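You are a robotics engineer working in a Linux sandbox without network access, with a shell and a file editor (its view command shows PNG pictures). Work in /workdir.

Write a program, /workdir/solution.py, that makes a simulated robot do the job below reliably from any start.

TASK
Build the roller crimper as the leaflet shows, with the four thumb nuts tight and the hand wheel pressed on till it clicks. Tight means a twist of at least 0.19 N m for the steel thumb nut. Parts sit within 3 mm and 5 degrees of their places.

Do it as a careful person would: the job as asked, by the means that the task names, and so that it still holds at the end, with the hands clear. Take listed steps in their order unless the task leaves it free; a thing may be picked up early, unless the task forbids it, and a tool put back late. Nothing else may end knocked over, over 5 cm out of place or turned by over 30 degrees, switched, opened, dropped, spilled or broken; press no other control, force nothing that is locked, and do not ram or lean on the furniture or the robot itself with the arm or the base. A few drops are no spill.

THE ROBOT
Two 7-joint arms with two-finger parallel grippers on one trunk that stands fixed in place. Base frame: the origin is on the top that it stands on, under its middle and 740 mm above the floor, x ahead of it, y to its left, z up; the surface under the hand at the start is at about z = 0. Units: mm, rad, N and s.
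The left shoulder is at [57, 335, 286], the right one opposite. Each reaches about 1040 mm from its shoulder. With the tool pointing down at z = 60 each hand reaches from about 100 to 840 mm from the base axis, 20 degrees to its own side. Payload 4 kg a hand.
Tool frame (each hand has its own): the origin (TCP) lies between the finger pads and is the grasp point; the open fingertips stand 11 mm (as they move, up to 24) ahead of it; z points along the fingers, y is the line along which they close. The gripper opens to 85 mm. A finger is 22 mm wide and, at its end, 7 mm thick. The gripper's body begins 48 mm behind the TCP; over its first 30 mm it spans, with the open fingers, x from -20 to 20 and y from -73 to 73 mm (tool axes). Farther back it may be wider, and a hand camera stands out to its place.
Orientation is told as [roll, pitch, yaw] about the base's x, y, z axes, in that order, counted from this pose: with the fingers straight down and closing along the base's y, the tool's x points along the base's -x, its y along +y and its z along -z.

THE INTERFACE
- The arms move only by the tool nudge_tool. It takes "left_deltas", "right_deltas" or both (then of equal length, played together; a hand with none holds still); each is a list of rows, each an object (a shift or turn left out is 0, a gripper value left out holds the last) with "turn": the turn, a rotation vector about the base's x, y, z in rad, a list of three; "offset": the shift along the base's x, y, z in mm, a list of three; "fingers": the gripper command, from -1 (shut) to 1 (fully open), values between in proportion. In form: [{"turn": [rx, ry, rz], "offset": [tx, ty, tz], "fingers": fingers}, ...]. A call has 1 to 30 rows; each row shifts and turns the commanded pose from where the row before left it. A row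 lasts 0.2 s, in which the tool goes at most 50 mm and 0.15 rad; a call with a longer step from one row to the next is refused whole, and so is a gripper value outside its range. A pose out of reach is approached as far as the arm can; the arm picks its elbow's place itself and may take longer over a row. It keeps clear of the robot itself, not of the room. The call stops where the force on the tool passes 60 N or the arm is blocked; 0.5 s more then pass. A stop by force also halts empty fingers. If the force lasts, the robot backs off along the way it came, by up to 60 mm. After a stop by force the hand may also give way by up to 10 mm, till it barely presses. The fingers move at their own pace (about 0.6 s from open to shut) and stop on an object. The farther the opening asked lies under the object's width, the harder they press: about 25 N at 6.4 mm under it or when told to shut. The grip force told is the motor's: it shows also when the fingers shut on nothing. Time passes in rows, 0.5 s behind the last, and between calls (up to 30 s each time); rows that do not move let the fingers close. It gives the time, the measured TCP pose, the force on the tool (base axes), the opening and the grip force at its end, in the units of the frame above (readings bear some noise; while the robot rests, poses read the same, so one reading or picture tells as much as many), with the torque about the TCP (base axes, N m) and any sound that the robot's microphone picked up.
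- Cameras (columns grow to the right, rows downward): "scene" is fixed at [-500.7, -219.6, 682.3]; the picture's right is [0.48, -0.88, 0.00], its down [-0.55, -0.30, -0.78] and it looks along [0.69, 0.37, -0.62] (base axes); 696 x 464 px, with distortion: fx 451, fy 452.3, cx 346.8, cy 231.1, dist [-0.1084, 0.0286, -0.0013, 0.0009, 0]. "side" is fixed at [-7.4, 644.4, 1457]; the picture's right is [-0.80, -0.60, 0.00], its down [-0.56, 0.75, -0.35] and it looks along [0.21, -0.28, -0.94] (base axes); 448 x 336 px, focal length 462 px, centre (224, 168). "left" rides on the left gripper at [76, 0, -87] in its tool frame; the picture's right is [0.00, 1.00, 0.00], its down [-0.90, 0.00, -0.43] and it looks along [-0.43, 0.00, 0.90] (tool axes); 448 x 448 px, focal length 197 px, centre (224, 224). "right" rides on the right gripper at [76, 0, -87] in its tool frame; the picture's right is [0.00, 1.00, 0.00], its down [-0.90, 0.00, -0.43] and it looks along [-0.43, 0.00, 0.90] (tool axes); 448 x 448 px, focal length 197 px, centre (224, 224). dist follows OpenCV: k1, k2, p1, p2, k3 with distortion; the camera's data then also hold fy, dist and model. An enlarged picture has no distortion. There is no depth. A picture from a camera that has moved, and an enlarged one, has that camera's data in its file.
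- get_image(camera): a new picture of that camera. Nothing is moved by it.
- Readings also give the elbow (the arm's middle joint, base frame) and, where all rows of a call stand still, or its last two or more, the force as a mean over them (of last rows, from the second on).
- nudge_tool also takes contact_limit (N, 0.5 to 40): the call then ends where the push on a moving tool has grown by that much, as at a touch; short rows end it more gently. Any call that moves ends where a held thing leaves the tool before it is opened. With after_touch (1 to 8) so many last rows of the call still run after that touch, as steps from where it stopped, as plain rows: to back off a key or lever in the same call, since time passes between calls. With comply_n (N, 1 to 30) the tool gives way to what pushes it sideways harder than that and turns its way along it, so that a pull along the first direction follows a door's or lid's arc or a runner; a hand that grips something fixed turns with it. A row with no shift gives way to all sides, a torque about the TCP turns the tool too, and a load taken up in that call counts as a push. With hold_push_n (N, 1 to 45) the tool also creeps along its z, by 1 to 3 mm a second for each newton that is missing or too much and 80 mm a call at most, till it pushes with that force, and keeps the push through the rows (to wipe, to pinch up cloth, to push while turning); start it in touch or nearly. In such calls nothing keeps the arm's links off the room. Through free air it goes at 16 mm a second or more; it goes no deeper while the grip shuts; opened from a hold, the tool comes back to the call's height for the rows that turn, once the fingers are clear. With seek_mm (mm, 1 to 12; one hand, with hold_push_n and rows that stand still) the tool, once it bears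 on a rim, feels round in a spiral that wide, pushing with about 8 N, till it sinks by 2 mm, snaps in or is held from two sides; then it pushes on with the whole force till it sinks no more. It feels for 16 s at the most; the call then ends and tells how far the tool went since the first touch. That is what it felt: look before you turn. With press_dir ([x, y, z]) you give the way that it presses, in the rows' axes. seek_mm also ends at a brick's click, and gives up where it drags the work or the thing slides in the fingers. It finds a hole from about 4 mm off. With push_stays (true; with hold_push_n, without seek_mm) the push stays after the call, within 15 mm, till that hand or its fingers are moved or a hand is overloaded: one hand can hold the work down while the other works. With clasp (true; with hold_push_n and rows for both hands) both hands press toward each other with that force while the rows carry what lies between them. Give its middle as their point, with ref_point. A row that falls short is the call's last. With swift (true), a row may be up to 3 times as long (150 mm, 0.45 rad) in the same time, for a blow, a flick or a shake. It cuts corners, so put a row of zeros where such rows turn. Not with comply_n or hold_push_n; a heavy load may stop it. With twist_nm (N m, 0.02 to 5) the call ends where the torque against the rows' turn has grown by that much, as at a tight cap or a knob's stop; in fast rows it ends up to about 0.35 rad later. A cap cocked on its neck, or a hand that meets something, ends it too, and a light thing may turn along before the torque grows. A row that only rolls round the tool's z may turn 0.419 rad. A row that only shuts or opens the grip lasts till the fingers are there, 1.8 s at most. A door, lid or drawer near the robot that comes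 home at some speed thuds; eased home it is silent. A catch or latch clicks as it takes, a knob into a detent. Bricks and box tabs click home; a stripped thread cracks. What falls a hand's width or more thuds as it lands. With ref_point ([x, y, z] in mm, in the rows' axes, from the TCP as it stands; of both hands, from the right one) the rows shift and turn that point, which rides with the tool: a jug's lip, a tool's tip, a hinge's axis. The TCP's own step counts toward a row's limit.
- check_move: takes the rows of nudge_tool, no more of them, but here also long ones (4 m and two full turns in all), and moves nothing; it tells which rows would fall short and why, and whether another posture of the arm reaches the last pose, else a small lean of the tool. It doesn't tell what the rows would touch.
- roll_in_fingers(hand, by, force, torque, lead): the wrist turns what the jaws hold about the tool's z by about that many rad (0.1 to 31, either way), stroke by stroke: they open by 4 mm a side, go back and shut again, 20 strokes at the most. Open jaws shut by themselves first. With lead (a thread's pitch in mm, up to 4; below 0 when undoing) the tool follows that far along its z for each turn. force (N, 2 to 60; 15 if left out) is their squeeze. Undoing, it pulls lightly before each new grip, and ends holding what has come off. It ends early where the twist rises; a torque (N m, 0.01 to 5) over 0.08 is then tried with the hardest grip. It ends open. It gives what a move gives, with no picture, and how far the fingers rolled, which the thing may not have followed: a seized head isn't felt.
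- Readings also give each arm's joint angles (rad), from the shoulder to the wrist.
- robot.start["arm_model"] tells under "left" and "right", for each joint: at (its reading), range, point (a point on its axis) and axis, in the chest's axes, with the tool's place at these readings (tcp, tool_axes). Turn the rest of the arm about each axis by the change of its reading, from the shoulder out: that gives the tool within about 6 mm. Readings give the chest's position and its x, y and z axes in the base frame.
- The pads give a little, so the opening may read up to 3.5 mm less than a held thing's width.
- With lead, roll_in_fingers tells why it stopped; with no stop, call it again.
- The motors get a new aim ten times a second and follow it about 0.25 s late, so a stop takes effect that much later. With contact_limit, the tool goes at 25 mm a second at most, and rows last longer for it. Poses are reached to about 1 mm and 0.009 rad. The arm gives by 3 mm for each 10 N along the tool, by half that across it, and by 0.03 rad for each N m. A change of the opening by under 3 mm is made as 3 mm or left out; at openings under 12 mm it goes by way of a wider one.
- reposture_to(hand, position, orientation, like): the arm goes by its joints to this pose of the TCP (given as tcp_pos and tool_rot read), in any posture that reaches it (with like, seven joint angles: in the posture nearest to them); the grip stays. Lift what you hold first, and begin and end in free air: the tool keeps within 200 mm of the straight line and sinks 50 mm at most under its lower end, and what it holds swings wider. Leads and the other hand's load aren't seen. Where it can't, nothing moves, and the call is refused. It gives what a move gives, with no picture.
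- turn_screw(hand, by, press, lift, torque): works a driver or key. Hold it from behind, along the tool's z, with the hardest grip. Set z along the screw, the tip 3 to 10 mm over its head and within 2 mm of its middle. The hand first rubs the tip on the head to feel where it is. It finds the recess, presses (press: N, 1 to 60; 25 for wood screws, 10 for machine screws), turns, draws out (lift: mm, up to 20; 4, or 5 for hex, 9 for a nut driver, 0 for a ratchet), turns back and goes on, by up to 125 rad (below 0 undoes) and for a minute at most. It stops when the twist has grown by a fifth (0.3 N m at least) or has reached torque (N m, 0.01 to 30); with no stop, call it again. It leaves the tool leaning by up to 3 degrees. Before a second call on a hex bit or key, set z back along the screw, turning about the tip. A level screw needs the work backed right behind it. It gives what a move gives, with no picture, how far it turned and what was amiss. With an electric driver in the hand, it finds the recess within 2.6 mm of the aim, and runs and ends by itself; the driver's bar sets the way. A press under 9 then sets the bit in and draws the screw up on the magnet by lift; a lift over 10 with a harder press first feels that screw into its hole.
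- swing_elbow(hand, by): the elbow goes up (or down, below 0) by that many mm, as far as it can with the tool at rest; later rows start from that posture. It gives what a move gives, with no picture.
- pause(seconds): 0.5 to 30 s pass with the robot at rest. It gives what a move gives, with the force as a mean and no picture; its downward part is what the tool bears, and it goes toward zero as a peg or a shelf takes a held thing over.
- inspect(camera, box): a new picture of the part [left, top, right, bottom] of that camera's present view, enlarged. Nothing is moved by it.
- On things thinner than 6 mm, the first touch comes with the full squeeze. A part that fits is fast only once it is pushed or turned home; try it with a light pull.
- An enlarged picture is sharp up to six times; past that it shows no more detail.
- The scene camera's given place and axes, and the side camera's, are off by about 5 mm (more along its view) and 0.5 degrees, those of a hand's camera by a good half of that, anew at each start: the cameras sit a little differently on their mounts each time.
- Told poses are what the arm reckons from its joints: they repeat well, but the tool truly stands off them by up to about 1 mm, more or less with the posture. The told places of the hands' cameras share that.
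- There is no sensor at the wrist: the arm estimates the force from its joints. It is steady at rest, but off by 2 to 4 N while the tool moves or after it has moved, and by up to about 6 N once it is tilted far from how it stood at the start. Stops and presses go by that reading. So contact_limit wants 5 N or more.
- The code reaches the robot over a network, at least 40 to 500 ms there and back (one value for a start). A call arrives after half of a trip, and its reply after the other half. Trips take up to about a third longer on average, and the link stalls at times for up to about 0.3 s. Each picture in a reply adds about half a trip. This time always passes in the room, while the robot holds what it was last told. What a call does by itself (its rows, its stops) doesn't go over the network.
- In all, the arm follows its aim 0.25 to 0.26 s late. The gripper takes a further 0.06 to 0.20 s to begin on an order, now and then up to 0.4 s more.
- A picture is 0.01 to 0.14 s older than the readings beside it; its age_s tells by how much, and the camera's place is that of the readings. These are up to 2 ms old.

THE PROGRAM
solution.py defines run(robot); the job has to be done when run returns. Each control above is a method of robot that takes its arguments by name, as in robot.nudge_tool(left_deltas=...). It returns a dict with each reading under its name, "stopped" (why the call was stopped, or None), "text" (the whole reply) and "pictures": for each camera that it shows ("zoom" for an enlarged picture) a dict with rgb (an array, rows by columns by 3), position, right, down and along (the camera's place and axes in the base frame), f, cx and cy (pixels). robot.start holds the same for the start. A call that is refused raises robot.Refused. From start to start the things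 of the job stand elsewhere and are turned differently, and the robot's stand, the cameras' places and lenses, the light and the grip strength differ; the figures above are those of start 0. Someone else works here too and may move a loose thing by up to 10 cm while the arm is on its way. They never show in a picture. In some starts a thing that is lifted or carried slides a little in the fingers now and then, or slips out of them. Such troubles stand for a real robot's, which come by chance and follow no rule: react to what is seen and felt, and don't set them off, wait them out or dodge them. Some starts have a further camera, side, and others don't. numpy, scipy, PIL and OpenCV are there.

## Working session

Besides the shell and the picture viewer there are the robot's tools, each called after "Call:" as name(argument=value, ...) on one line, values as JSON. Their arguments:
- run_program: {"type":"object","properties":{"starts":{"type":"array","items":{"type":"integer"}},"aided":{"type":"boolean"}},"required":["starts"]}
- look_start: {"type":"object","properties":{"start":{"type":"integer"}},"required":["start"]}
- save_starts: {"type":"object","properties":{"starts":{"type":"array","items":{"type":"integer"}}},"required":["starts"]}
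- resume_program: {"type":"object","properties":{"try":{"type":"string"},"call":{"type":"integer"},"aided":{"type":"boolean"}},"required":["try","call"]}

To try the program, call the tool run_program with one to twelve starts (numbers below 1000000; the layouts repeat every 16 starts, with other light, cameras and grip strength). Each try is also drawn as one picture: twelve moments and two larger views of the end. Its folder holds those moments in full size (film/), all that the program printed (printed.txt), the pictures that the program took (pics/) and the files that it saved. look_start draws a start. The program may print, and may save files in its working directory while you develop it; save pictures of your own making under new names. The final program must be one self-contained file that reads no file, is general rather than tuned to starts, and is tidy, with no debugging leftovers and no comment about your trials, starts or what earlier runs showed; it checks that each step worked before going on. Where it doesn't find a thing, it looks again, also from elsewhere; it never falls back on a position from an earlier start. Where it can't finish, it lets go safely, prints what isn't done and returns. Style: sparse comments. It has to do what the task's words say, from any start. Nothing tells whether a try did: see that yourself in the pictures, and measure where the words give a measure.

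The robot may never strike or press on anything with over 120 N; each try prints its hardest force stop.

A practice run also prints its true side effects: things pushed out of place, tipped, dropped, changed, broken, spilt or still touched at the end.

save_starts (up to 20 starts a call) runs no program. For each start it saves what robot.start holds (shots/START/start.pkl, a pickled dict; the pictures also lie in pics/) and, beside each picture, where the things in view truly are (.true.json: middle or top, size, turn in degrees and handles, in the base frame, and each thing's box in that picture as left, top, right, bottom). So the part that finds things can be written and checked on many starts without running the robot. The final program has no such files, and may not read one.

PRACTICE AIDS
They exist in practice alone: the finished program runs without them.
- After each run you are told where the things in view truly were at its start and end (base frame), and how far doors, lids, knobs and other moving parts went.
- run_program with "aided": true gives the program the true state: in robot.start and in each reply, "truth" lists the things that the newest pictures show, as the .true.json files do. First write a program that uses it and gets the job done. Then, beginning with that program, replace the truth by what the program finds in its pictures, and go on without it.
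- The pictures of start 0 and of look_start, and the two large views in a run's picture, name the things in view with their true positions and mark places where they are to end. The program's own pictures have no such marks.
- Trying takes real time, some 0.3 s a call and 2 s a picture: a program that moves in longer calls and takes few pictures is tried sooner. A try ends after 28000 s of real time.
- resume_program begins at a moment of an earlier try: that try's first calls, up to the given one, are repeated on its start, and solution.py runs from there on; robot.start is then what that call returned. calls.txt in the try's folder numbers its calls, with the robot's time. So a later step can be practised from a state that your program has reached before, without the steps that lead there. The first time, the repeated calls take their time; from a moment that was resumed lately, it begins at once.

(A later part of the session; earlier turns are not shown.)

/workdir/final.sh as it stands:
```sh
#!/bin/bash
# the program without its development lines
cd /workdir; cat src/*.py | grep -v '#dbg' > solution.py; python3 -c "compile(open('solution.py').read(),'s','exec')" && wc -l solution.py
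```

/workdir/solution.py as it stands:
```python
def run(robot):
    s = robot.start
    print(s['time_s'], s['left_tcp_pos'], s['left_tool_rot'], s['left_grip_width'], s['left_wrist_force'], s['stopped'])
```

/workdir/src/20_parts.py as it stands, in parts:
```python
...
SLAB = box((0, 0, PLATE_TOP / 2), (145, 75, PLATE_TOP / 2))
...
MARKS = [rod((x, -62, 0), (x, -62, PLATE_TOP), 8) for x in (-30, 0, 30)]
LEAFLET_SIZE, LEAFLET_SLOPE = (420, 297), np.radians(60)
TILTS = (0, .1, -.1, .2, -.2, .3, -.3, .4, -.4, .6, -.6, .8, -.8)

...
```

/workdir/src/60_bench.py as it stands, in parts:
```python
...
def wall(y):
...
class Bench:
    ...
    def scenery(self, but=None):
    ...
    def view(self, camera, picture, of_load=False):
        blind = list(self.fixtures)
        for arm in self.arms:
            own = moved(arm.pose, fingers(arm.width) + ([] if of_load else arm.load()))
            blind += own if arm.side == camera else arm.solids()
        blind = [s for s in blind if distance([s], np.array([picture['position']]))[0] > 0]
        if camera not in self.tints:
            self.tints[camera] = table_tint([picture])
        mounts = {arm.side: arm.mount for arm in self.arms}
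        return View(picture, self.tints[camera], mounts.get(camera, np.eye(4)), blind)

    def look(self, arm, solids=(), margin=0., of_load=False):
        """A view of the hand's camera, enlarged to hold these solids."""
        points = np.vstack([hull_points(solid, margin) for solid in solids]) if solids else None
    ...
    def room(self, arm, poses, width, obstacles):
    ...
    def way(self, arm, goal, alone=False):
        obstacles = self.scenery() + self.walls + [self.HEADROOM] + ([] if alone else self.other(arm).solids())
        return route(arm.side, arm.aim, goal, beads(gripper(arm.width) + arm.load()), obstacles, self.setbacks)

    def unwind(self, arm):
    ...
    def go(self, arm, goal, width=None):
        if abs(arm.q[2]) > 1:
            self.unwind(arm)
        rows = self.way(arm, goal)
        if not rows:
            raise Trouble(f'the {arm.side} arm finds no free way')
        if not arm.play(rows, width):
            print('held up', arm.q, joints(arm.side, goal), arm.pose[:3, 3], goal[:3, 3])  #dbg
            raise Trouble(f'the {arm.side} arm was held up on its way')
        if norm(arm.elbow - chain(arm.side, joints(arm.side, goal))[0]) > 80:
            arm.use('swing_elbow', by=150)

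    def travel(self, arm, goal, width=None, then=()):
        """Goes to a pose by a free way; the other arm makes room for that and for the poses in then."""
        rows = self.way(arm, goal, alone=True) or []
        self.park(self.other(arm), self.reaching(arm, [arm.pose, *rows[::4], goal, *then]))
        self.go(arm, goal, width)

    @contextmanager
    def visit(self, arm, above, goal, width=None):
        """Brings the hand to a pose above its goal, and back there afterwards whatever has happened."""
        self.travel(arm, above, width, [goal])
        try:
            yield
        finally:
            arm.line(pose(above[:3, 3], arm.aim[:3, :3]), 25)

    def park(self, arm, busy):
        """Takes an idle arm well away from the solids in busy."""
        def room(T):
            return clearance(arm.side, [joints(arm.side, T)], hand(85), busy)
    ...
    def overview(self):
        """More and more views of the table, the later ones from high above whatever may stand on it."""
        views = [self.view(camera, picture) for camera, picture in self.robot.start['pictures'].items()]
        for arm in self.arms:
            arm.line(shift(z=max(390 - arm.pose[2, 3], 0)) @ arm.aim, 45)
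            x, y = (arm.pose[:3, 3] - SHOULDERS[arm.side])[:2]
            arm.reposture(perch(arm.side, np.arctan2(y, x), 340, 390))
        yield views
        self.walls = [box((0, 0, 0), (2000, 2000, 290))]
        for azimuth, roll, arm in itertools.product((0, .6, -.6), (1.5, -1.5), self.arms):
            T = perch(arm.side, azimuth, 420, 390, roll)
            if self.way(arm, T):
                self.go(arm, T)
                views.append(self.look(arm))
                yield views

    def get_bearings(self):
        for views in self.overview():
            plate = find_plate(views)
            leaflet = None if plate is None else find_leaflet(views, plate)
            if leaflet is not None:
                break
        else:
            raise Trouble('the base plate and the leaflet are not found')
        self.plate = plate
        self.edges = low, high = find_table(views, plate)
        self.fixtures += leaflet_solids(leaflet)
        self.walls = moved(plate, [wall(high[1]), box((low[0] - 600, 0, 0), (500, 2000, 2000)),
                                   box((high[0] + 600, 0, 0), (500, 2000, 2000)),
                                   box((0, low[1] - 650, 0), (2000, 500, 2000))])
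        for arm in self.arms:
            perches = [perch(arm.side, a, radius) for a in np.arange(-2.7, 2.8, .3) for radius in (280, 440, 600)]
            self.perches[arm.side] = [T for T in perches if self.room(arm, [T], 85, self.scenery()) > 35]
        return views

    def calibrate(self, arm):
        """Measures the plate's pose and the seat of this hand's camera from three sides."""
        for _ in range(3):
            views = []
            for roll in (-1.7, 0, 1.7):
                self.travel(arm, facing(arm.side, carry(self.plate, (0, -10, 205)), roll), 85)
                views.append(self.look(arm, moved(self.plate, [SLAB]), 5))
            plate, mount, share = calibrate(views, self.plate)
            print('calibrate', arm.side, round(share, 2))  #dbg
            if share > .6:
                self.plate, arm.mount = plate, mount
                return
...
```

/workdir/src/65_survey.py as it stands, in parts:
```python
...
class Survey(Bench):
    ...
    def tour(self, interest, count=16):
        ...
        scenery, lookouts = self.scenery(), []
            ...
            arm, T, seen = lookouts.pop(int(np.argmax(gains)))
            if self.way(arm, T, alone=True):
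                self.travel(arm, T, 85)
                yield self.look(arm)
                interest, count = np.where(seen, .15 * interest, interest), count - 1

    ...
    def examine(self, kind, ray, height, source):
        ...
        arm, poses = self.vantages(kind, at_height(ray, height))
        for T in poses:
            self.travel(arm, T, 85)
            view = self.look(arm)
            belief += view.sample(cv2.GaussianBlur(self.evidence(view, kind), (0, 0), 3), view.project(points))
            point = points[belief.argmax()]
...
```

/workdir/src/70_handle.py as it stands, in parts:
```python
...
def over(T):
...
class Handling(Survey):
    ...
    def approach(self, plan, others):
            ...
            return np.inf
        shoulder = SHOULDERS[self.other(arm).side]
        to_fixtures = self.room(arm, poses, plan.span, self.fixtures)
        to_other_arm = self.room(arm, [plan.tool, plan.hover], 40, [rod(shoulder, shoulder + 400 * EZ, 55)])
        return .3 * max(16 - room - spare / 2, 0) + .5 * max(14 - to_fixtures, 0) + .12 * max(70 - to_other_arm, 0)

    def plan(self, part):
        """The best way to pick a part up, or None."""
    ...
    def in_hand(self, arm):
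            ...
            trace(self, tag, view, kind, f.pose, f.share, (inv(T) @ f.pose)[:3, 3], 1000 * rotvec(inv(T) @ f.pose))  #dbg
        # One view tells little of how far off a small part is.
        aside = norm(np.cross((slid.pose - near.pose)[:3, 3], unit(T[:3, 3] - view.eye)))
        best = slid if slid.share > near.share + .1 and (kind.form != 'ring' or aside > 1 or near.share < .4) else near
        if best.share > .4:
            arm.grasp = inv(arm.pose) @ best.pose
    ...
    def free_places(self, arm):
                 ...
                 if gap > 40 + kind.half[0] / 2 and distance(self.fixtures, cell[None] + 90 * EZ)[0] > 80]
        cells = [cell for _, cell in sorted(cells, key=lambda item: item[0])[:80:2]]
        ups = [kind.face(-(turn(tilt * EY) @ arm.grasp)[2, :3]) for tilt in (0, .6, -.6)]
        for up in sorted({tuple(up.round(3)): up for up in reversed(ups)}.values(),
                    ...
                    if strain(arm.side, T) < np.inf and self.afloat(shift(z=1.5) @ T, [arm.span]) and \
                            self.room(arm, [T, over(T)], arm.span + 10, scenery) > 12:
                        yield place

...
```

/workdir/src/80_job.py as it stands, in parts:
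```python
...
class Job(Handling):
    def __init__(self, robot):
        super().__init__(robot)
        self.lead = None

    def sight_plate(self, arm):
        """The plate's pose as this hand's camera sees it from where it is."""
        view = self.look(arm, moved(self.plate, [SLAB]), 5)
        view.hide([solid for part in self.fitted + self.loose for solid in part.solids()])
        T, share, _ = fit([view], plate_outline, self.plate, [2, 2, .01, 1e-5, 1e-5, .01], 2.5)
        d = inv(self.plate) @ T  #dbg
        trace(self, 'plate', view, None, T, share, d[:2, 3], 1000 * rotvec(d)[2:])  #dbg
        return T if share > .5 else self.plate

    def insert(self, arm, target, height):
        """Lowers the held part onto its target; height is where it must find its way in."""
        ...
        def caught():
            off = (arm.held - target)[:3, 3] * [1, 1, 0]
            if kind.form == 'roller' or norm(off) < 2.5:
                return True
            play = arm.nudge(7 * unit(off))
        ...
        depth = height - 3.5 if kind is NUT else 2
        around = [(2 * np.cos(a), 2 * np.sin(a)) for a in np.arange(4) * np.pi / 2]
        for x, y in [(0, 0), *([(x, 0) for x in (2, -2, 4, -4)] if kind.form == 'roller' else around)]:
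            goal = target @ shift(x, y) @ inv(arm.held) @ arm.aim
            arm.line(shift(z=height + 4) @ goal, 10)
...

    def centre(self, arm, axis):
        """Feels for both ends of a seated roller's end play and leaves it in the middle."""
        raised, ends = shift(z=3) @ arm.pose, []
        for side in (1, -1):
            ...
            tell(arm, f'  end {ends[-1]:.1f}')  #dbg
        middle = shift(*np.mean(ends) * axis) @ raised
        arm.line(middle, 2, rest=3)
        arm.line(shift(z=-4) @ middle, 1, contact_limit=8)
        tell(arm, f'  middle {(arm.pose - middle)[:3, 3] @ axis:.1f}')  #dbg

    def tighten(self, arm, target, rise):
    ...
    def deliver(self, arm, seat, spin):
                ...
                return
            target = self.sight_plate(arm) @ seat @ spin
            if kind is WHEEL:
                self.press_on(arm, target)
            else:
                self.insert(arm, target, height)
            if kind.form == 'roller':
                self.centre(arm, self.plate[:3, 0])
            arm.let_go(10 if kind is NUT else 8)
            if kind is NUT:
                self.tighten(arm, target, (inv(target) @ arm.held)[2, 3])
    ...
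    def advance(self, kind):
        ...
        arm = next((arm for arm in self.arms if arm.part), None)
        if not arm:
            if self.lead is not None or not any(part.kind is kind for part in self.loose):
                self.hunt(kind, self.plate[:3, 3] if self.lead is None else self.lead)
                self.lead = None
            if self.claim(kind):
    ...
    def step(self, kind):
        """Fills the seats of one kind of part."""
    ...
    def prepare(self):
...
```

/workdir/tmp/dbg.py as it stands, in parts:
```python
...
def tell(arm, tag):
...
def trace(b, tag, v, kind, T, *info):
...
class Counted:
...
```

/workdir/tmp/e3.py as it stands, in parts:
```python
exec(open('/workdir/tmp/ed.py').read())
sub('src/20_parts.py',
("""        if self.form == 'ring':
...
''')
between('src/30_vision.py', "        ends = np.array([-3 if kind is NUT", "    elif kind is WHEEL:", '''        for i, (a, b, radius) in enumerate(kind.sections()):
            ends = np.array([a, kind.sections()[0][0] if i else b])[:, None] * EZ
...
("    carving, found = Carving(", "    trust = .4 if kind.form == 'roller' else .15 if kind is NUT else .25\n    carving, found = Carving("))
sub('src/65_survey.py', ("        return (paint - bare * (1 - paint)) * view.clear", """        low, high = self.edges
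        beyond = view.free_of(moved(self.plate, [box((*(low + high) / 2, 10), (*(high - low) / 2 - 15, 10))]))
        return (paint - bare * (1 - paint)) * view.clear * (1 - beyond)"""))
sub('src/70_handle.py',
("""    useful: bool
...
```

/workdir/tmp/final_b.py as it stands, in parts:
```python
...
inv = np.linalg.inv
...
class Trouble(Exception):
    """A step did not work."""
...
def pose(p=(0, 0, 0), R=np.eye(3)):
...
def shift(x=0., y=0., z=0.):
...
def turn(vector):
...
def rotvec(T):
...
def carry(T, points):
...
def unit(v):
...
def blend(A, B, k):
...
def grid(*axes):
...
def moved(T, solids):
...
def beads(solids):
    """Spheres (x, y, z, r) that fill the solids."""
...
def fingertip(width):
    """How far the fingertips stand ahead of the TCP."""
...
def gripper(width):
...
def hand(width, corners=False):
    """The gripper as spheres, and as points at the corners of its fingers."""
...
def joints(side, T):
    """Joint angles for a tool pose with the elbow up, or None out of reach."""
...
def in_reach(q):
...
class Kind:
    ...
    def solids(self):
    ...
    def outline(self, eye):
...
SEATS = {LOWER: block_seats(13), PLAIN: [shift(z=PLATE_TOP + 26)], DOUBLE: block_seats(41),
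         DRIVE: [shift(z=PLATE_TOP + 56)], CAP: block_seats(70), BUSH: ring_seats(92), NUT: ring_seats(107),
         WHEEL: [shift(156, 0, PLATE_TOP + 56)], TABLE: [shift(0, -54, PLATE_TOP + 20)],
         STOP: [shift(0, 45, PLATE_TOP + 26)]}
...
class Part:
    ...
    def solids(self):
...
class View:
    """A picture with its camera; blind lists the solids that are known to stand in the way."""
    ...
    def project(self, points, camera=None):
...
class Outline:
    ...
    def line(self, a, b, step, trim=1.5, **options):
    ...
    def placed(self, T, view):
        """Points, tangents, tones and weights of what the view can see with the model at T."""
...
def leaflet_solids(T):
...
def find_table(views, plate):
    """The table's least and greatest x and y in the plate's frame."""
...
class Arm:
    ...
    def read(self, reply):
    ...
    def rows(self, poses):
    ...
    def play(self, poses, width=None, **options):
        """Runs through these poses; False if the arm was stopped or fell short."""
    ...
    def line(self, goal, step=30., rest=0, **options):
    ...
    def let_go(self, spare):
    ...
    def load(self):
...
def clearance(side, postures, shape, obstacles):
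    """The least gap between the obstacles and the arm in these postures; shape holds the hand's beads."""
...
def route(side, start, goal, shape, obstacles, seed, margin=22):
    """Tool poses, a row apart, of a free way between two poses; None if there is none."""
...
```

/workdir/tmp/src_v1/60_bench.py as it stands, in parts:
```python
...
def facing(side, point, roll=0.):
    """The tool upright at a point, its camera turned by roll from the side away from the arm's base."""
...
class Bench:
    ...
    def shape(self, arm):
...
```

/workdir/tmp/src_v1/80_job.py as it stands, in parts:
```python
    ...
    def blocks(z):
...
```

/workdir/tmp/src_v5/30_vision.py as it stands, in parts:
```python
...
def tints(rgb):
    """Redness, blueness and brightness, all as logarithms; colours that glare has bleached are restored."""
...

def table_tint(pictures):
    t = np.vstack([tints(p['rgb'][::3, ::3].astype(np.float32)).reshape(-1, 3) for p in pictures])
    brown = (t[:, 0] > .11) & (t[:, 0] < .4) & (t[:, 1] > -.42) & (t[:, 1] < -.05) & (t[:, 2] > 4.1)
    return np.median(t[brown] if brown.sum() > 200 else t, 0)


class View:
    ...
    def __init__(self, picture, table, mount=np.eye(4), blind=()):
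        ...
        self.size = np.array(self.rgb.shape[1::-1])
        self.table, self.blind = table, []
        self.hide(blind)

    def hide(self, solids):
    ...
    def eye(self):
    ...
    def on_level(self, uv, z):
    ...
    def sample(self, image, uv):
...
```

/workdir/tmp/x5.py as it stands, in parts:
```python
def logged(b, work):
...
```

```bash
cd /workdir && cat > tmp/t27.py <<'EOF'
import glob, re, numpy as np, collections
np.set_printoptions(suppress=True, precision=1, linewidth=170)
num = r'-?\d+\.?\d*'
ends = collections.defaultdict(list); shares = collections.defaultdict(list); conf = collections.defaultdict(list)
for f in sorted(glob.glob('runs/0[345]*/log.txt')):
    if int(f[5:8]) < 33: continue
    L = open(f).read().split('\n'); kind = None
    for i, l in enumerate(L):
        if l.startswith('## '): kind = l[3:].split(' call')[0]
        if l.startswith('   in hand') and L[i+1].startswith('   slid'):
            a, b = (np.array(re.findall(num, x), float) for x in (l, L[i+1]))
            shares[kind].append((a[1], b[1]))
            if b[1] > a[1] + .1 or a[1] < .45:
                nxt = [x for x in L[i+2:i+60] if 'insert' in x or x.startswith(('##', 'Trying', '   wheel'))][:2]
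                print(f[5:-8], kind[:12], a[1], a[2:5], '|', b[1], b[2:], [x.strip()[:42] for x in nxt])
        if l.startswith('     end') and L[i-1].startswith(('   insert', '     on', '     seek')) or (l.startswith('     end') and L[i-1].startswith('   STOP') and not L[i-2].startswith('     end')):
            e = [x for x in L[i:i+3] if x.startswith('     end')]
            if len(e) == 2: ends[kind].append([float(x.split()[1]) for x in e] + [sum('stopped' in x for x in e)])
        if l.startswith('   confirm'): conf[kind].append(np.array(re.findall(num, l), float)[1:5])
for k, e in ends.items():
    e = np.array(e); print(k, len(e), 'play', np.percentile(e[:,0]-e[:,1], [0,5,50,95,100]), 'ends', e[:,:2].min(0), e[:,:2].max(0), 'stops', collections.Counter(e[:,2]))
np.set_printoptions(precision=2)
for k, s in shares.items(): s = np.array(s); print(k, len(s), np.percentile(s[:,0], [0,5,50]), np.percentile(s[:,1]-s[:,0], [50,90,95,99]))
for k, s in conf.items(): s = np.array(s); print('confirm', k, len(s), np.percentile(s[:,0], [0,5,50]), np.abs(s[:,1:]).max(0))
EOF
python3 tmp/t27.py
```

```text
033_start8 thumb nut 0.54 [-1.6  0.7  0.4] | 0.73 [ -3.8  -0.1  -2.    5.9 -19.1   0. ] ['insert 0.0 0.0 left [-0.09 -0.08  6.09] 80', '## thumb nut call 343 t 807.0']
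034_start11 plain roller 0.78 [-0.3 -0.  -0.9] | 0.93 [ -4.8  -0.5   2.9  -0.  -11.9   5.4] ['insert 0.0 0.0 left [0.11 0.09 8.84] 226.1', '## double bearing block call 97 t 235.8']
034_start11 thumb nut 0.54 [-0.4 -1.1  0.2] | 0.68 [ -0.3  -1.1   0.3 -19.8  15.1   0. ] ['insert 0.0 0.0 left [ 0.32 -0.47  5.82] 13', '## thumb nut call 566 t 1347.2']
034_start5 plain roller 0.54 [3.1 0.7 2.3] | 0.67 [ -1.9   0.3   2.8  -0.  -12.6   6.3] ['insert 0.0 0.0 left [ 0.15 -0.41  2.09] 24', '## double bearing block call 113 t 248.5']
034_start5 drive roller 0.74 [ 3.  -0.7  0.3] | 0.9 [ 7.2 -0.7  1.4  0.  17.7 -2.2] ['insert 0.0 0.0 left [ 0.4   0.77 11.43] 98', '## bearing cap call 435 t 994.8']
036_start56 spring bush 0.66 [-0.6 -2.   0.7] | 0.81 [  1.1   1.   -1.1 -32.   26.6   0. ] ['insert 0.0 0.0 left [ 0.16 -0.02  0.37] 60', '## thumb nut call 290 t 606.8']
036_start56 thumb nut 0.63 [-0.3 -0.1  0.4] | 0.74 [ -2.1  -0.6  -1.8  -2.  -32.2  -0. ] ['insert 0.0 0.0 left [0.52 0.48 6.08] 924.4', '## thumb nut call 357 t 1194.3']
036_start72 thumb nut 0.58 [-0.3 -0.3  0.2] | 0.79 [ -2.4  -0.9  -2.   -2.5 -31.2  -0. ] ['insert 0.0 0.0 left [0.72 0.27 5.81] 999.2', '## thumb nut call 393 t 1228.3']
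036_start74 thumb nut 0.51 [-0.2 -1.   0.1] | 0.68 [-1.2 -0.6 -1.2 12.2 59.2 -0. ] ['insert 0.0 0.0 left [ 0.38 -0.7   6.2 ] 15', '## hand wheel call 478 t 1757.2']
040_start112 spring bush 0.58 [-0.7 -0.2  0.3] | 0.83 [ -2.4   3.1  -2.6 -34.4 -21.3  -0. ] ['insert 0.0 0.0 left [ 0.29 -0.4   0.11] 64', '## spring bush call 279 t 644.4']
040_start121 spring bush 0.63 [ 0.3 -0.7  0.3] | 0.81 [ -1.6  -2.7  -4.    3.7 -27.1   0. ] ['insert 0.0 0.0 left [-0.14  0.27 -0.24] 55', '## spring bush call 259 t 554.8']
043_start121 plain roller 0.73 [ 3.8 -1.2  1.5] | 0.94 [ -7.2  -1.    3.1  -0.  -19.3  -0.2] ['insert 0.0 0.0 left [ 0.32  0.53 10.42] 23', 'insert 2.0 0.0 left [ 1.33 -0.26 10.46] 25']
plain roller 8 play [4.7 4.8 5.3 5.6 5.6] ends [ 0.2 -5.4] [5.6 0.2] stops Counter({np.float64(2.0): 5, np.float64(1.0): 3})
drive roller 7 play [4.9 4.9 5.1 5.3 5.3] ends [-0.2 -5.1] [ 3.6 -1.5] stops Counter({np.float64(2.0): 4, np.float64(1.0): 3})
spring bush 111 [0.51 0.55 0.66] [0.   0.02 0.05 0.18]
thumb nut 110 [0.46 0.51 0.64] [0.   0.04 0.08 0.19]
hand wheel 26 [0.67 0.67 0.74] [-0.19 -0.01 -0.    0.01]
feed table 26 [0.63 0.66 0.98] [-0.57 -0.22 -0.05  0.02]
depth stop 26 [0.96 0.96 0.99] [-0.42 -0.09 -0.01  0.  ]
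lower bearing block 60 [0.66 0.69 0.78] [-0.01  0.02  0.03  0.06]
plain roller 32 [0.54 0.69 0.83] [-0.06  0.05  0.14  0.19]
double bearing block 62 [0.85 0.86 0.95] [0.   0.01 0.02 0.04]
drive roller 29 [0.53 0.65 0.74] [-0.03  0.07  0.1   0.14]
bearing cap 54 [0.63 0.74 0.82] [-0.01  0.01  0.03  0.05]
confirm spring bush 111 [0.61 0.7  0.76] [2.28 3.82 1.18]
confirm feed table 26 [0.96 0.96 1.  ] [3.79 2.04 1.44]
confirm depth stop 26 [0.85 0.89 0.95] [3.08 2.56 2.18]
confirm lower bearing block 59 [0.68 0.71 0.83] [2.21 2.74 2.32]
confirm plain roller 31 [0.64 0.68 0.83] [2.39 1.54 1.9 ]
confirm double bearing block 62 [0.85 0.9  0.97] [1.84 1.78 1.48]
confirm drive roller 29 [0.6  0.61 0.72] [4.06 2.83 2.36]
confirm bearing cap 54 [0.73 0.83 0.91] [2.35 2.4  2.03]
```

```bash
cd /workdir && cat > tmp/t28.py <<'EOF'
import pickle, sys, types, glob
src = open('tmp/final_b.py').read()
m = types.ModuleType('m'); sys.modules['m'] = m; exec(src, m.__dict__); globals().update(m.__dict__)
np.set_printoptions(suppress=True, precision=2, linewidth=170)
def mk(L, e):
    v = View.__new__(View); v.__dict__.update(e['view'])
    v.rgb = cv2.imdecode(np.frombuffer(L[e['src']]['png'], np.uint8), 1).astype(np.float32)
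    return v
def draw(v, kind, poses, k=2):
    im = cv2.resize(v.rgb.astype(np.uint8), None, fx=k, fy=k, interpolation=cv2.INTER_CUBIC)
    for T, c in poses:
        p = kind.outline(carry(inv(T), v.eye)).placed(T, v)[0]
        for u in v.project(carry(T, p)): cv2.circle(im, tuple(int(round(x)) for x in (u + .5) * k - .5), 1, c, -1)
    return im
K = {k.name: k for k in SEATS}
cases = []
for f in sorted(glob.glob('runs/0[345]*/log.pkl')):
    if int(f[5:8]) < 33: continue
    L = pickle.load(open(f, 'rb'))
    for i, e in enumerate(L):
        if e['tag'] == 'in hand' and 'roller' in e['kind']:
            share, d, r = e['info']
            T0 = e['T'] @ inv(pose(d) @ turn(r / 1000))
            cases.append((f[5:-8], K[e['kind']], mk(L, e), T0, e['T'], L[i+1]['T'], share, L[i+1]['info'][0]))
if __name__ == '__main__':
    ims = []
    for name, kind, v, T0, Tn, Ts, sn, ss in cases:
        if ss > sn + .1:
            im = draw(v, kind, [(T0, (0,255,0)), (Ts, (255,0,0))], 3); h = im.shape[0]
            ims.append(cv2.resize(im[:int(.62*h), int(.33*h):int(.67*h)], (400, 730))); print(name)
    cv2.imwrite('tmp/a.png', np.hstack(ims)[..., ::-1])
EOF
python3 tmp/t28.py
```

```text
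(no output)
```

View /workdir/tmp/a.png

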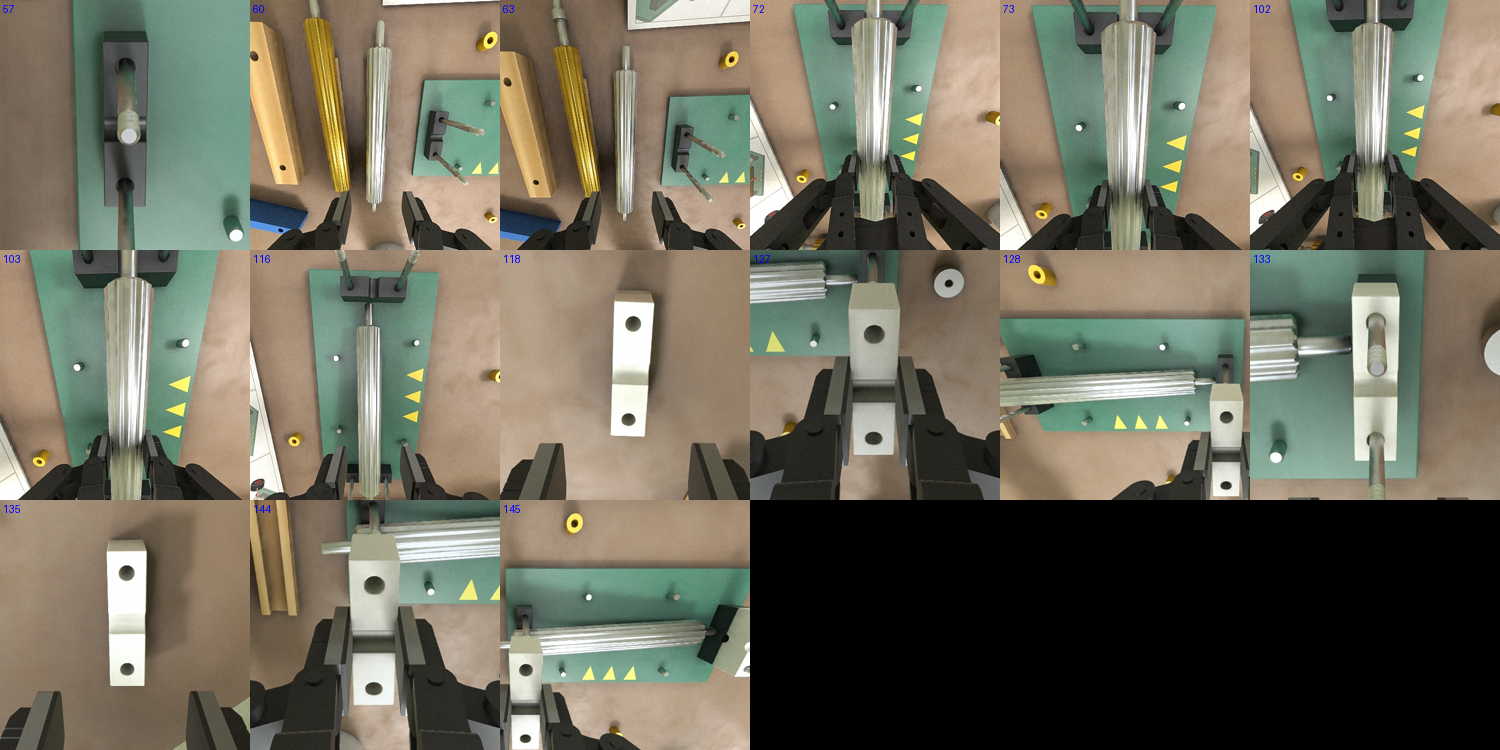

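```bash
cd /workdir && sed -i "s/^if __name__ == '__main__':/if len(sys.argv) == 1 and sys.argv[0].endswith('t28.py'):/" tmp/t28.py && python3 tmp/t28.py
```

```text
034_start11
034_start5
034_start5
043_start121
```

View /workdir/tmp/a.png

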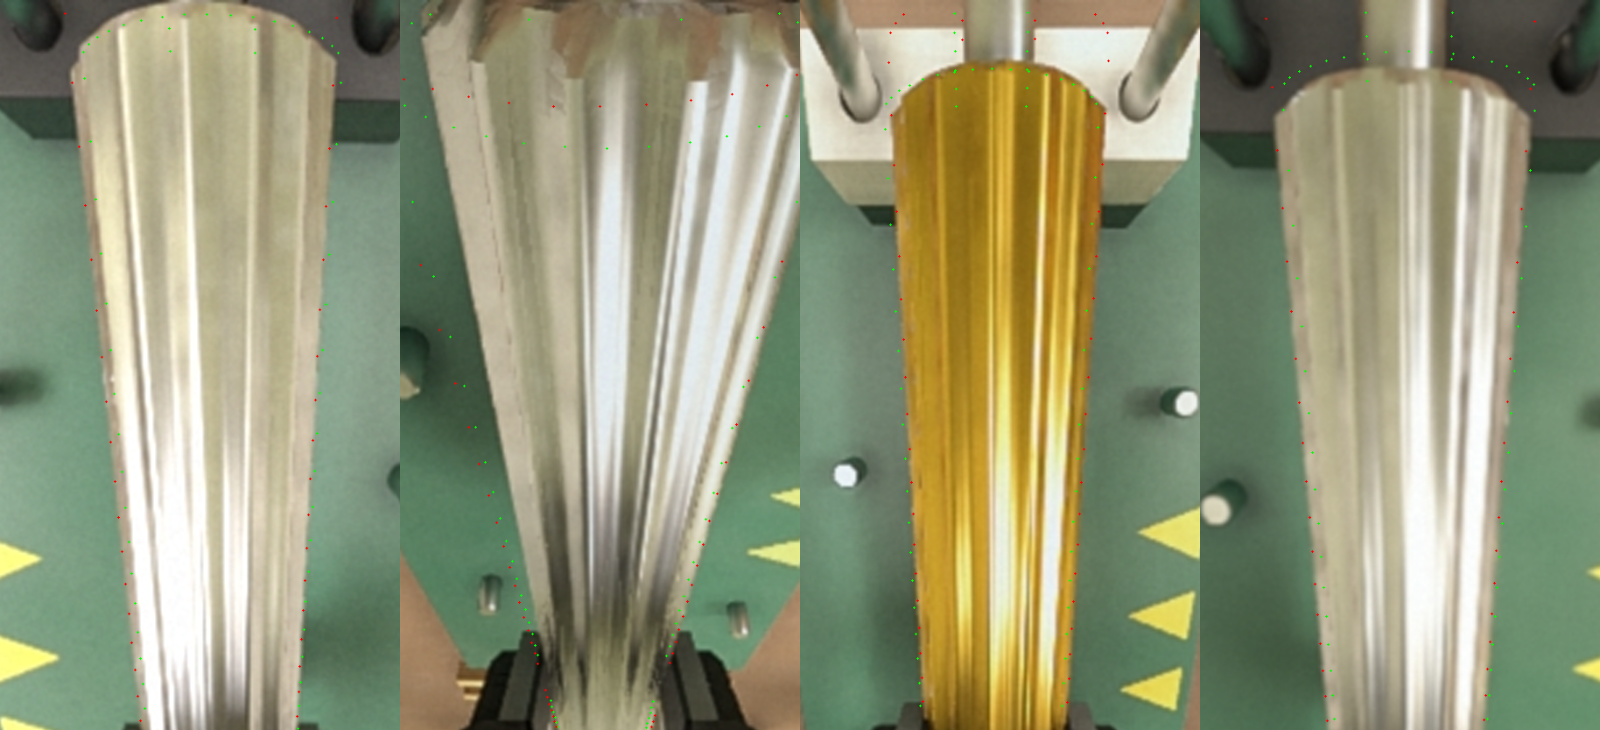

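```bash
cd /workdir && cat > tmp/x8.py <<'EOF'
def run(robot):
    np.set_printoptions(suppress=True, precision=1, linewidth=170)
    b = Job(robot); L, R = b.arms
    L.let_go(0) if False else None
    def cl(T): return clearance('left', [joints('left', T)], hand(25), R.solids())
    print('here', cl(L.pose))
    L.line(shift(y=60) @ L.aim)
    dice = np.random.default_rng(1); out = []
    for i in range(400):
        if len(out) > 45: break
        T = pose(L.pose[:3, 3] + dice.uniform((-150, -200, -100), (200, 30, 150)), (turn(dice.normal(0, .35, 3)) @ L.pose)[:3, :3])
        if not in_reach(joints('left', T)) or not 15 < cl(T) < 90: continue
        poses = [blend(L.aim, T, k) for k in np.linspace(0, 1, 13)[1:]]
        if any(joints('left', P) is None for P in poses) or min(cl(P) for P in poses) < cl(T) - 1: continue
        if clearance('left', [joints('left', P) for P in poses], hand(25), POST) < 60: continue
        r = robot.check_move(left_deltas=L.rows(poses))
        out.append((round(cl(T)), 'other arm' in r['text']))
    print(' '.join(f"{c}{'X' if x else ''}" for c, x in sorted(out)))
EOF
./final.sh; cat tmp/x8.py >> solution.py
```

```text
2152 solution.py
```

Call:
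resume_program(try="046_start208", call=462)

```text
start 208: the program ran to its end; ended at 1544 s after 29 calls; force stops 0; side effects: crimp nut0 is still touched; picture: runs/057_start208/film.png
truly, at the start (base frame, mm): lower bearing block middle [84.0, 67.0, 13.0], turned 91.0 degrees; lower bearing block middle [289.0, -310.0, 13.0], turned -86.0 degrees; plain roller middle [482.0, 266.0, 23.0], turned -135.0 degrees; double bearing block middle [210.0, -29.0, 15.0], turned -49.0 degrees; double bearing block middle [181.0, 153.0, 15.0], turned 70.0 degrees; drive roller middle [585.0, 280.0, 23.0], turned -133.0 degrees; bearing cap middle [484.0, 67.0, 14.0], turned 143.0 degrees; bearing cap middle [56.0, -150.0, 14.0], turned -1.0 degrees; spring bush middle [22.0, 163.0, 8.0], turned -7.0 degrees; spring bush middle [37.0, -245.0, 8.0], turned 126.0 degrees; spring bush middle [-53.0, -183.0, 8.0], turned -48.0 degrees; spring bush middle [95.0, -37.0, 8.0], turned -28.0 degrees; feed table middle [475.0, 500.0, 20.0], turned -133.0 degrees; depth stop middle [732.0, 396.0, 26.0], turned 54.0 degrees; steel thumb nut middle [-96.0, 0.0, 7.0], turned -41.0 degrees; steel thumb nut middle [-72.0, 105.0, 7.0], turned -161.0 degrees
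truly, at the end (base frame, mm): lower bearing block middle [452.0, 216.0, 23.0], turned -135.0 degrees; lower bearing block middle [279.0, 42.0, 23.0], turned 45.0 degrees; plain roller middle [365.0, 129.0, 36.0], turned -45.0 degrees; double bearing block middle [280.0, 42.0, 51.0], turned 45.0 degrees; double bearing block middle [452.0, 216.0, 51.0], turned 45.0 degrees; drive roller middle [359.0, 122.0, 66.0], turned 135.0 degrees; bearing cap middle [280.0, 43.0, 80.0], turned -135.0 degrees; bearing cap middle [452.0, 215.0, 80.0], turned 45.0 degrees; spring bush middle [469.0, 198.0, 102.0], turned -121.0 degrees; spring bush middle [434.0, 234.0, 102.0], turned 52.0 degrees; spring bush middle [297.0, 25.0, 102.0], turned 37.0 degrees; spring bush middle [262.0, 60.0, 102.0], turned -63.0 degrees; feed table middle [475.0, 500.0, 20.0], turned -133.0 degrees; depth stop middle [732.0, 396.0, 26.0], turned 54.0 degrees; steel thumb nut middle [160.0, 1.0, 176.0], turned 49.0 degrees; steel thumb nut middle [298.0, 25.0, 117.0], turned 176.0 degrees
here 37.204592547287035
18 19X 23 26 26 29 30 33 35 36 37 44 45 48 49 51 52 53 55 57 58 60 63 68 73 87 88 89
```

```bash
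cd /workdir && grep -h '^   plate ' runs/03[3-9]*/log.txt runs/04*/log.txt | tr -d '[]' | awk '{print $3, sqrt($4*$4+$5*$5), ($6<0?-$6:$6)}' | python3 -c "
import sys, numpy as np
a = np.loadtxt(sys.stdin); print(len(a)); print(np.percentile(a, [0,1,5,50,95,99,100], axis=0).round(2))"
cp -r src tmp/src_v6; python3 - <<'EOF'
def sub(p, *pairs):
    s = open(p).read()
    for a, b in pairs:
        assert s.count(a) == 1, (p, a, s.count(a))
        s = s.replace(a, b)
    open(p, 'w').write(s)

sub('src/30_vision.py',
('''def table_tint(pictures):
    t = np.vstack([tints(p['rgb'][::3, ::3].astype(np.float32)).reshape(-1, 3) for p in pictures])
    brown = (t[:, 0] > .11) & (t[:, 0] < .4) & (t[:, 1] > -.42) & (t[:, 1] < -.05) & (t[:, 2] > 4.1)
    return np.median(t[brown] if brown.sum() > 200 else t, 0)
''', '''def table_tint(view):
    """The tint of the table, which is the reddest large surface in front of the robot."""
    uv = grid(*[np.arange(1, n, 3) for n in view.size])
    points, t = view.on_level(uv, 0), tints(view.sample(view.rgb, uv))
    ahead = (norm(points, axis=1) < 750) & (points[:, 0] > 0) & (view.sample(view.clear, uv) > .5)
    t = t[ahead] if ahead.sum() > 200 else t
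    tint = np.percentile(t, 80, 0)
    for _ in range(3):
        tint = np.median(t[np.abs(t[:, 0] - tint[0]) < .07], 0)
    return tint
'''),
('''        self.table, self.blind = table, []
        self.hide(blind)
''', '''        self.blind = []
        self.hide(blind)
        self.table = table_tint(self) if table is None else table
'''))

sub('src/60_bench.py',
('''        if camera not in self.tints:
            self.tints[camera] = table_tint([picture])
        mounts = {arm.side: arm.mount for arm in self.arms}
        return View(picture, self.tints[camera], mounts.get(camera, np.eye(4)), blind)
''', '''        mounts = {arm.side: arm.mount for arm in self.arms}
        view = View(picture, self.tints.get(camera), mounts.get(camera, np.eye(4)), blind)
        self.tints[camera] = view.table
        return view
'''),
('''        obstacles = self.scenery() + self.walls + [self.HEADROOM] + ([] if alone else self.other(arm).solids())
        return route(arm.side, arm.aim, goal, beads(gripper(arm.width) + arm.load()), obstacles, self.setbacks)
''', '''        """A free route, if possible with a wide berth for the other arm, as the robot itself insists on that."""
        other = [] if alone else self.other(arm).solids()
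        shape, obstacles = beads(gripper(arm.width) + arm.load()), self.scenery() + self.walls + [self.HEADROOM]
        widest = np.clip(self.room(arm, [arm.aim, goal], arm.width, other) - 25, 0, 35) if other else 0
        for berth in sorted({widest, 0}, reverse=True):
            grown = [(T, half + berth, radius and radius + berth) for T, half, radius in other]
            rows = route(arm.side, arm.aim, goal, shape, obstacles + grown, self.setbacks)
            if rows:
                return rows
        return None

    def room_from_shoulder(self, arm, poses):
        """How far the arm stays from where the other one rises."""
        shoulder = SHOULDERS[self.other(arm).side]
        return self.room(arm, poses, 40, [rod(shoulder, shoulder + 400 * EZ, 55)])
'''),
('''        rows = self.way(arm, goal)
        if not rows:
            raise Trouble(f'the {arm.side} arm finds no free way')
        if not arm.play(rows, width):
            print('held up', arm.q, joints(arm.side, goal), arm.pose[:3, 3], goal[:3, 3])  #dbg
''', '''        start, rows = arm.aim, self.way(arm, goal)
        if not rows:
            raise Trouble(f'the {arm.side} arm finds no free way')
        if not arm.play(rows, width):
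            print('held up', arm.q, joints(arm.side, goal), arm.pose[:3, 3], goal[:3, 3]); tell(arm, 'why')  #dbg
            reached = np.argmin([np.dot(gap(T, arm.pose), (1, 300)) for T in rows])
            arm.line(rows[reached - 3] if reached > 2 else start)
'''),
('''        self.go(arm, goal, width)

    @contextmanager
''', '''        self.go(arm, goal, width)

    def look_from(self, arm, T, solids=(), margin=0.):
        """A view from this pose, or None if the arm does not get there."""
        try:
            self.travel(arm, T, 85)
        except Trouble as trouble:
            print(f'Looking from elsewhere: {trouble}.')
            self.setbacks += 1
            return None
        return self.look(arm, solids, margin)

    @contextmanager
'''),
('''            if self.way(arm, T):
                self.go(arm, T)
                views.append(self.look(arm))
                yield views
''', '''            view = self.way(arm, T) and self.look_from(arm, T)
            if view:
                views.append(view)
                yield views
'''),
('''        self.edges = low, high = find_table(views, plate)
        self.fixtures += leaflet_solids(leaflet)
        self.walls = moved(plate, [wall(high[1]), box''', '''        self.edges = low, high = find_table(views, plate)
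        high[1] = min(high[1], (inv(plate) @ leaflet)[1, 3] + LEAFLET_DEPTH)
        self.fixtures += leaflet_solids(leaflet)
        self.walls = moved(plate, [wall(high[1] - 10), box'''),
('''        for _ in range(3):
            views = []
            for roll in (-1.7, 0, 1.7):
                self.travel(arm, facing(arm.side, carry(self.plate, (0, -10, 205)), roll), 85)
                views.append(self.look(arm, moved(self.plate, [SLAB]), 5))
            plate, mount, share = calibrate(views, self.plate)
''', '''        for height in (205, 220, 235, 250):
            poses = [facing(arm.side, carry(self.plate, (0, -10, height)), roll) for roll in (-1.7, 0, 1.7)]
            views = list(filter(None, (self.look_from(arm, T, moved(self.plate, [SLAB]), 5) for T in poses)))
            if len(views) < 3:
                continue
            plate, mount, share = calibrate(views, self.plate)
'''))

sub('src/20_parts.py',
('''LEAFLET_SIZE, LEAFLET_SLOPE = (420, 297), np.radians(60)
''', '''LEAFLET_SIZE, LEAFLET_SLOPE, LEAFLET_DEPTH = (420, 297), np.radians(60), 240
'''))

sub('src/65_survey.py',
('''            if self.way(arm, T, alone=True):
                self.travel(arm, T, 85)
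                yield self.look(arm)
''', '''            view = self.way(arm, T, alone=True) and self.look_from(arm, T)
            if view:
                yield view
'''),
('''        for T in poses:
            self.travel(arm, T, 85)
            view = self.look(arm)
''', '''        for view in filter(None, (self.look_from(arm, T) for T in poses)):
'''))

sub('src/70_handle.py',
('''        shoulder = SHOULDERS[self.other(arm).side]
        to_fixtures = self.room(arm, poses, plan.span, self.fixtures)
        to_other_arm = self.room(arm, [plan.tool, plan.hover], 40, [rod(shoulder, shoulder + 400 * EZ, 55)])
''', '''        to_fixtures = self.room(arm, poses, plan.span, self.fixtures)
        to_other_arm = self.room_from_shoulder(arm, [plan.tool, plan.hover])
'''),
('''        cells = [cell for _, cell in sorted(cells, key=lambda item: item[0])[:80:2]]
''', '''        cells = np.roll([cell for _, cell in sorted(cells, key=lambda item: item[0])[:80:2]], -3 * self.setbacks, 0)
'''),
('''                            self.room(arm, [T, over(T)], arm.span + 10, scenery) > 12:
''', '''                            self.room(arm, [T, over(T)], arm.span + 10, scenery) > 12 and \\
                            self.room_from_shoulder(arm, [T, over(T)]) > 65:
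'''),
('''        # One view tells little of how far off a small part is.
        aside = norm(np.cross((slid.pose - near.pose)[:3, 3], unit(T[:3, 3] - view.eye)))
        best = slid if slid.share > near.share + .1 and (kind.form != 'ring' or aside > 1 or near.share < .4) else near
''', '''        # One view tells little of how far off a small part is, or of where a roller ends.
        aside = norm(np.cross((slid.pose - near.pose)[:3, 3], unit(T[:3, 3] - view.eye)))
        telling = near.share < .4 or (aside > 1 if kind.form == 'ring' else kind.form != 'roller')
        best = slid if telling and slid.share > near.share + .1 else near
'''))

sub('src/80_job.py',
('''            if kind.form == 'roller' or norm(off) < 2.5:
''', '''            if norm(off) < 2.5:
'''),
('''        around = [(2 * np.cos(a), 2 * np.sin(a)) for a in np.arange(4) * np.pi / 2]
        for x, y in [(0, 0), *([(x, 0) for x in (2, -2, 4, -4)] if kind.form == 'roller' else around)]:
''', '''        for x, y in (0, 0), (2, 0), (0, 2), (-2, 0), (0, -2):
'''),
('''    def centre(self, arm, axis):
        """Feels for both ends of a seated roller's end play and leaves it in the middle."""
''', '''    def lay_in(self, arm, target, height):
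        """Lowers a roller into its grooves, trying along its axis till it goes down between the blocks."""
        def left():
            return (inv(target) @ arm.held)[2, 3]

        for x in 0, 4, -4, 8, -8, 12, -12:
            goal = target @ shift(x) @ inv(arm.held) @ arm.aim
            arm.line(shift(z=height + 4) @ goal, 10)
            for limit in (8, 11):
                if left() > 2:
                    arm.line(shift(z=-1.5) @ goal, 4, contact_limit=limit)
                    tell(arm, f'insert {x:.1f} left {(inv(target) @ arm.held)[:3, 3]}')  #dbg
            if left() < 6 and self.centre(arm, target[:3, 0] * np.sign(target[:3, 0] @ self.plate[:3, 0])):
                arm.line(shift(z=-1 - max(left(), 3)) @ arm.aim, 1, contact_limit=8)
                tell(arm, f'  seated {(inv(target) @ arm.held)[:3, 3]}')  #dbg
                return
            arm.line(shift(z=height + 4 - left()) @ arm.aim, 10)
        raise Trouble(f'the {arm.part.kind.name} does not go in')

    def centre(self, arm, axis):
        """Feels for both ends of a roller's end play and goes to the middle; False if it is not between blocks."""
'''),
('''        middle = shift(*np.mean(ends) * axis) @ raised
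        arm.line(middle, 2, rest=3)
        arm.line(shift(z=-4) @ middle, 1, contact_limit=8)
        tell(arm, f'  middle {(arm.pose - middle)[:3, 3] @ axis:.1f}')  #dbg
''', '''        arm.line(shift(*np.mean(ends) * axis) @ raised, 2, rest=3)
        return ends[0] - ends[1] < 8
'''),
('''            else:
                self.insert(arm, target, height)
            if kind.form == 'roller':
                self.centre(arm, self.plate[:3, 0])
''', '''            elif kind.form == 'roller':
                self.lay_in(arm, target, height)
            else:
                self.insert(arm, target, height)
'''),
("self.centre(arm, target[:3, 0] * np.sign(target[:3, 0] @ self.plate[:3, 0]))", "self.centre(arm, target[:3, 0])"))
EOF
./final.sh; python3 tmp/undef.py; awk 'length>120' solution.py
```

```text
534
[[0.000e+00 0.000e+00 0.000e+00]
 [4.000e-01 5.000e-02 1.000e-02]
 [8.000e-01 1.300e-01 1.100e-01]
 [1.000e+00 6.600e-01 1.360e+00]
 [1.000e+00 1.910e+00 7.350e+00]
 [1.000e+00 2.900e+00 9.100e+00]
 [1.000e+00 3.890e+00 1.093e+01]]
2199 solution.py
undefined {}
unused {'run': 2189, '_': 490}
```

```bash
cd /workdir && cat > tmp/sub.py <<'EOF'
def sub(p, *pairs):
    s = open(p).read()
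    for a, b in pairs:
        assert s.count(a) == 1, (p, a, s.count(a))
        s = s.replace(a, b)
    open(p, 'w').write(s)
EOF
python3 - <<'EOF'
exec(open('tmp/sub.py').read())
sub('src/80_job.py',
('''        self.lead = None

    def sight_plate(self, arm):
        """The plate's pose as this hand's camera sees it from where it is."""
        view = self.look(arm, moved(self.plate, [SLAB]), 5)
        view.hide([solid for part in self.fitted + self.loose for solid in part.solids()])
        T, share, _ = fit([view], plate_outline, self.plate, [2, 2, .01, 1e-5, 1e-5, .01], 2.5)
        d = inv(self.plate) @ T  #dbg
        trace(self, 'plate', view, None, T, share, d[:2, 3], 1000 * rotvec(d)[2:])  #dbg
        return T if share > .5 else self.plate
''', '''        self.lead, self.jostled = None, False

    def sight_plate(self, arm, reach=2.5):
        """The plate's pose as this hand's camera sees it from where it is."""
        view = self.look(arm, moved(self.plate, [SLAB]), 2 * reach)
        view.hide([solid for part in self.fitted + self.loose for solid in part.solids()])
        T, share, _ = fit([view], plate_outline, self.plate, [reach, reach, .01, 1e-5, 1e-5, reach / 250], reach)
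        d = inv(self.plate) @ T  #dbg
        trace(self, 'plate', view, None, T, share, d[:2, 3], 1000 * rotvec(d)[2:])  #dbg
        return T if share > .5 else self.plate

    def follow_plate(self):
        """Looks whether pressing has shifted the plate, along with all that stands on it."""
        above = carry(self.plate, (0, -10, 240))
        arm = min(self.arms, key=lambda arm: norm(arm.pose[:3, 3] - above))
        self.jostled = False
        self.travel(arm, facing(arm.side, above), 85)
        plate = self.sight_plate(arm, 14)
        if np.dot(gap(plate, self.plate), (1, 120)) > 3:
            for part in self.fitted:
                part.pose = plate @ inv(self.plate) @ part.pose
            self.plate = plate
'''),
('''            target = self.sight_plate(arm) @ seat @ spin
''', '''            target = self.sight_plate(arm) @ seat @ spin
            jostled, self.jostled = self.jostled, True
'''),
('''            arm.let_go(10 if kind is NUT else 8)
''', '''            self.jostled = jostled or kind is WHEEL
            arm.let_go(10 if kind is NUT else 8)
'''),
('''        if not arm:
            if self.lead''', '''        if not arm:
            if self.jostled:
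                self.follow_plate()
            if self.lead'''))
EOF
cat > tmp/x9.py <<'EOF'
def shove(b, way):
    """dev: pushes the plate along the table with a fingertip at a fitted block"""
    arm = b.arms[1]
    p = carry(b.plate, (160, 50, 0))
    T = facing(arm.side, p + (fingertip(0) + 3) * EZ)
    b.travel(arm, shift(z=170) @ T, 0); arm.line(T)
    arm.line(shift(*-way * b.plate[:3, 0]) @ T, 3); tell(arm, 'shoved')
    arm.line(T); arm.line(shift(z=170) @ T)
def run(robot):
    b = Job(Counted(robot))
    def work():
        b.prepare(); b.step(LOWER); b.step(PLAIN)
        shove(b, 22); b.jostled = True
        b.step(DOUBLE); b.step(DRIVE)
    logged(b, work)
EOF
./build.sh tmp/dbg.py tmp/x5.py tmp/x9.py
```

```text
2323 solution.py
```

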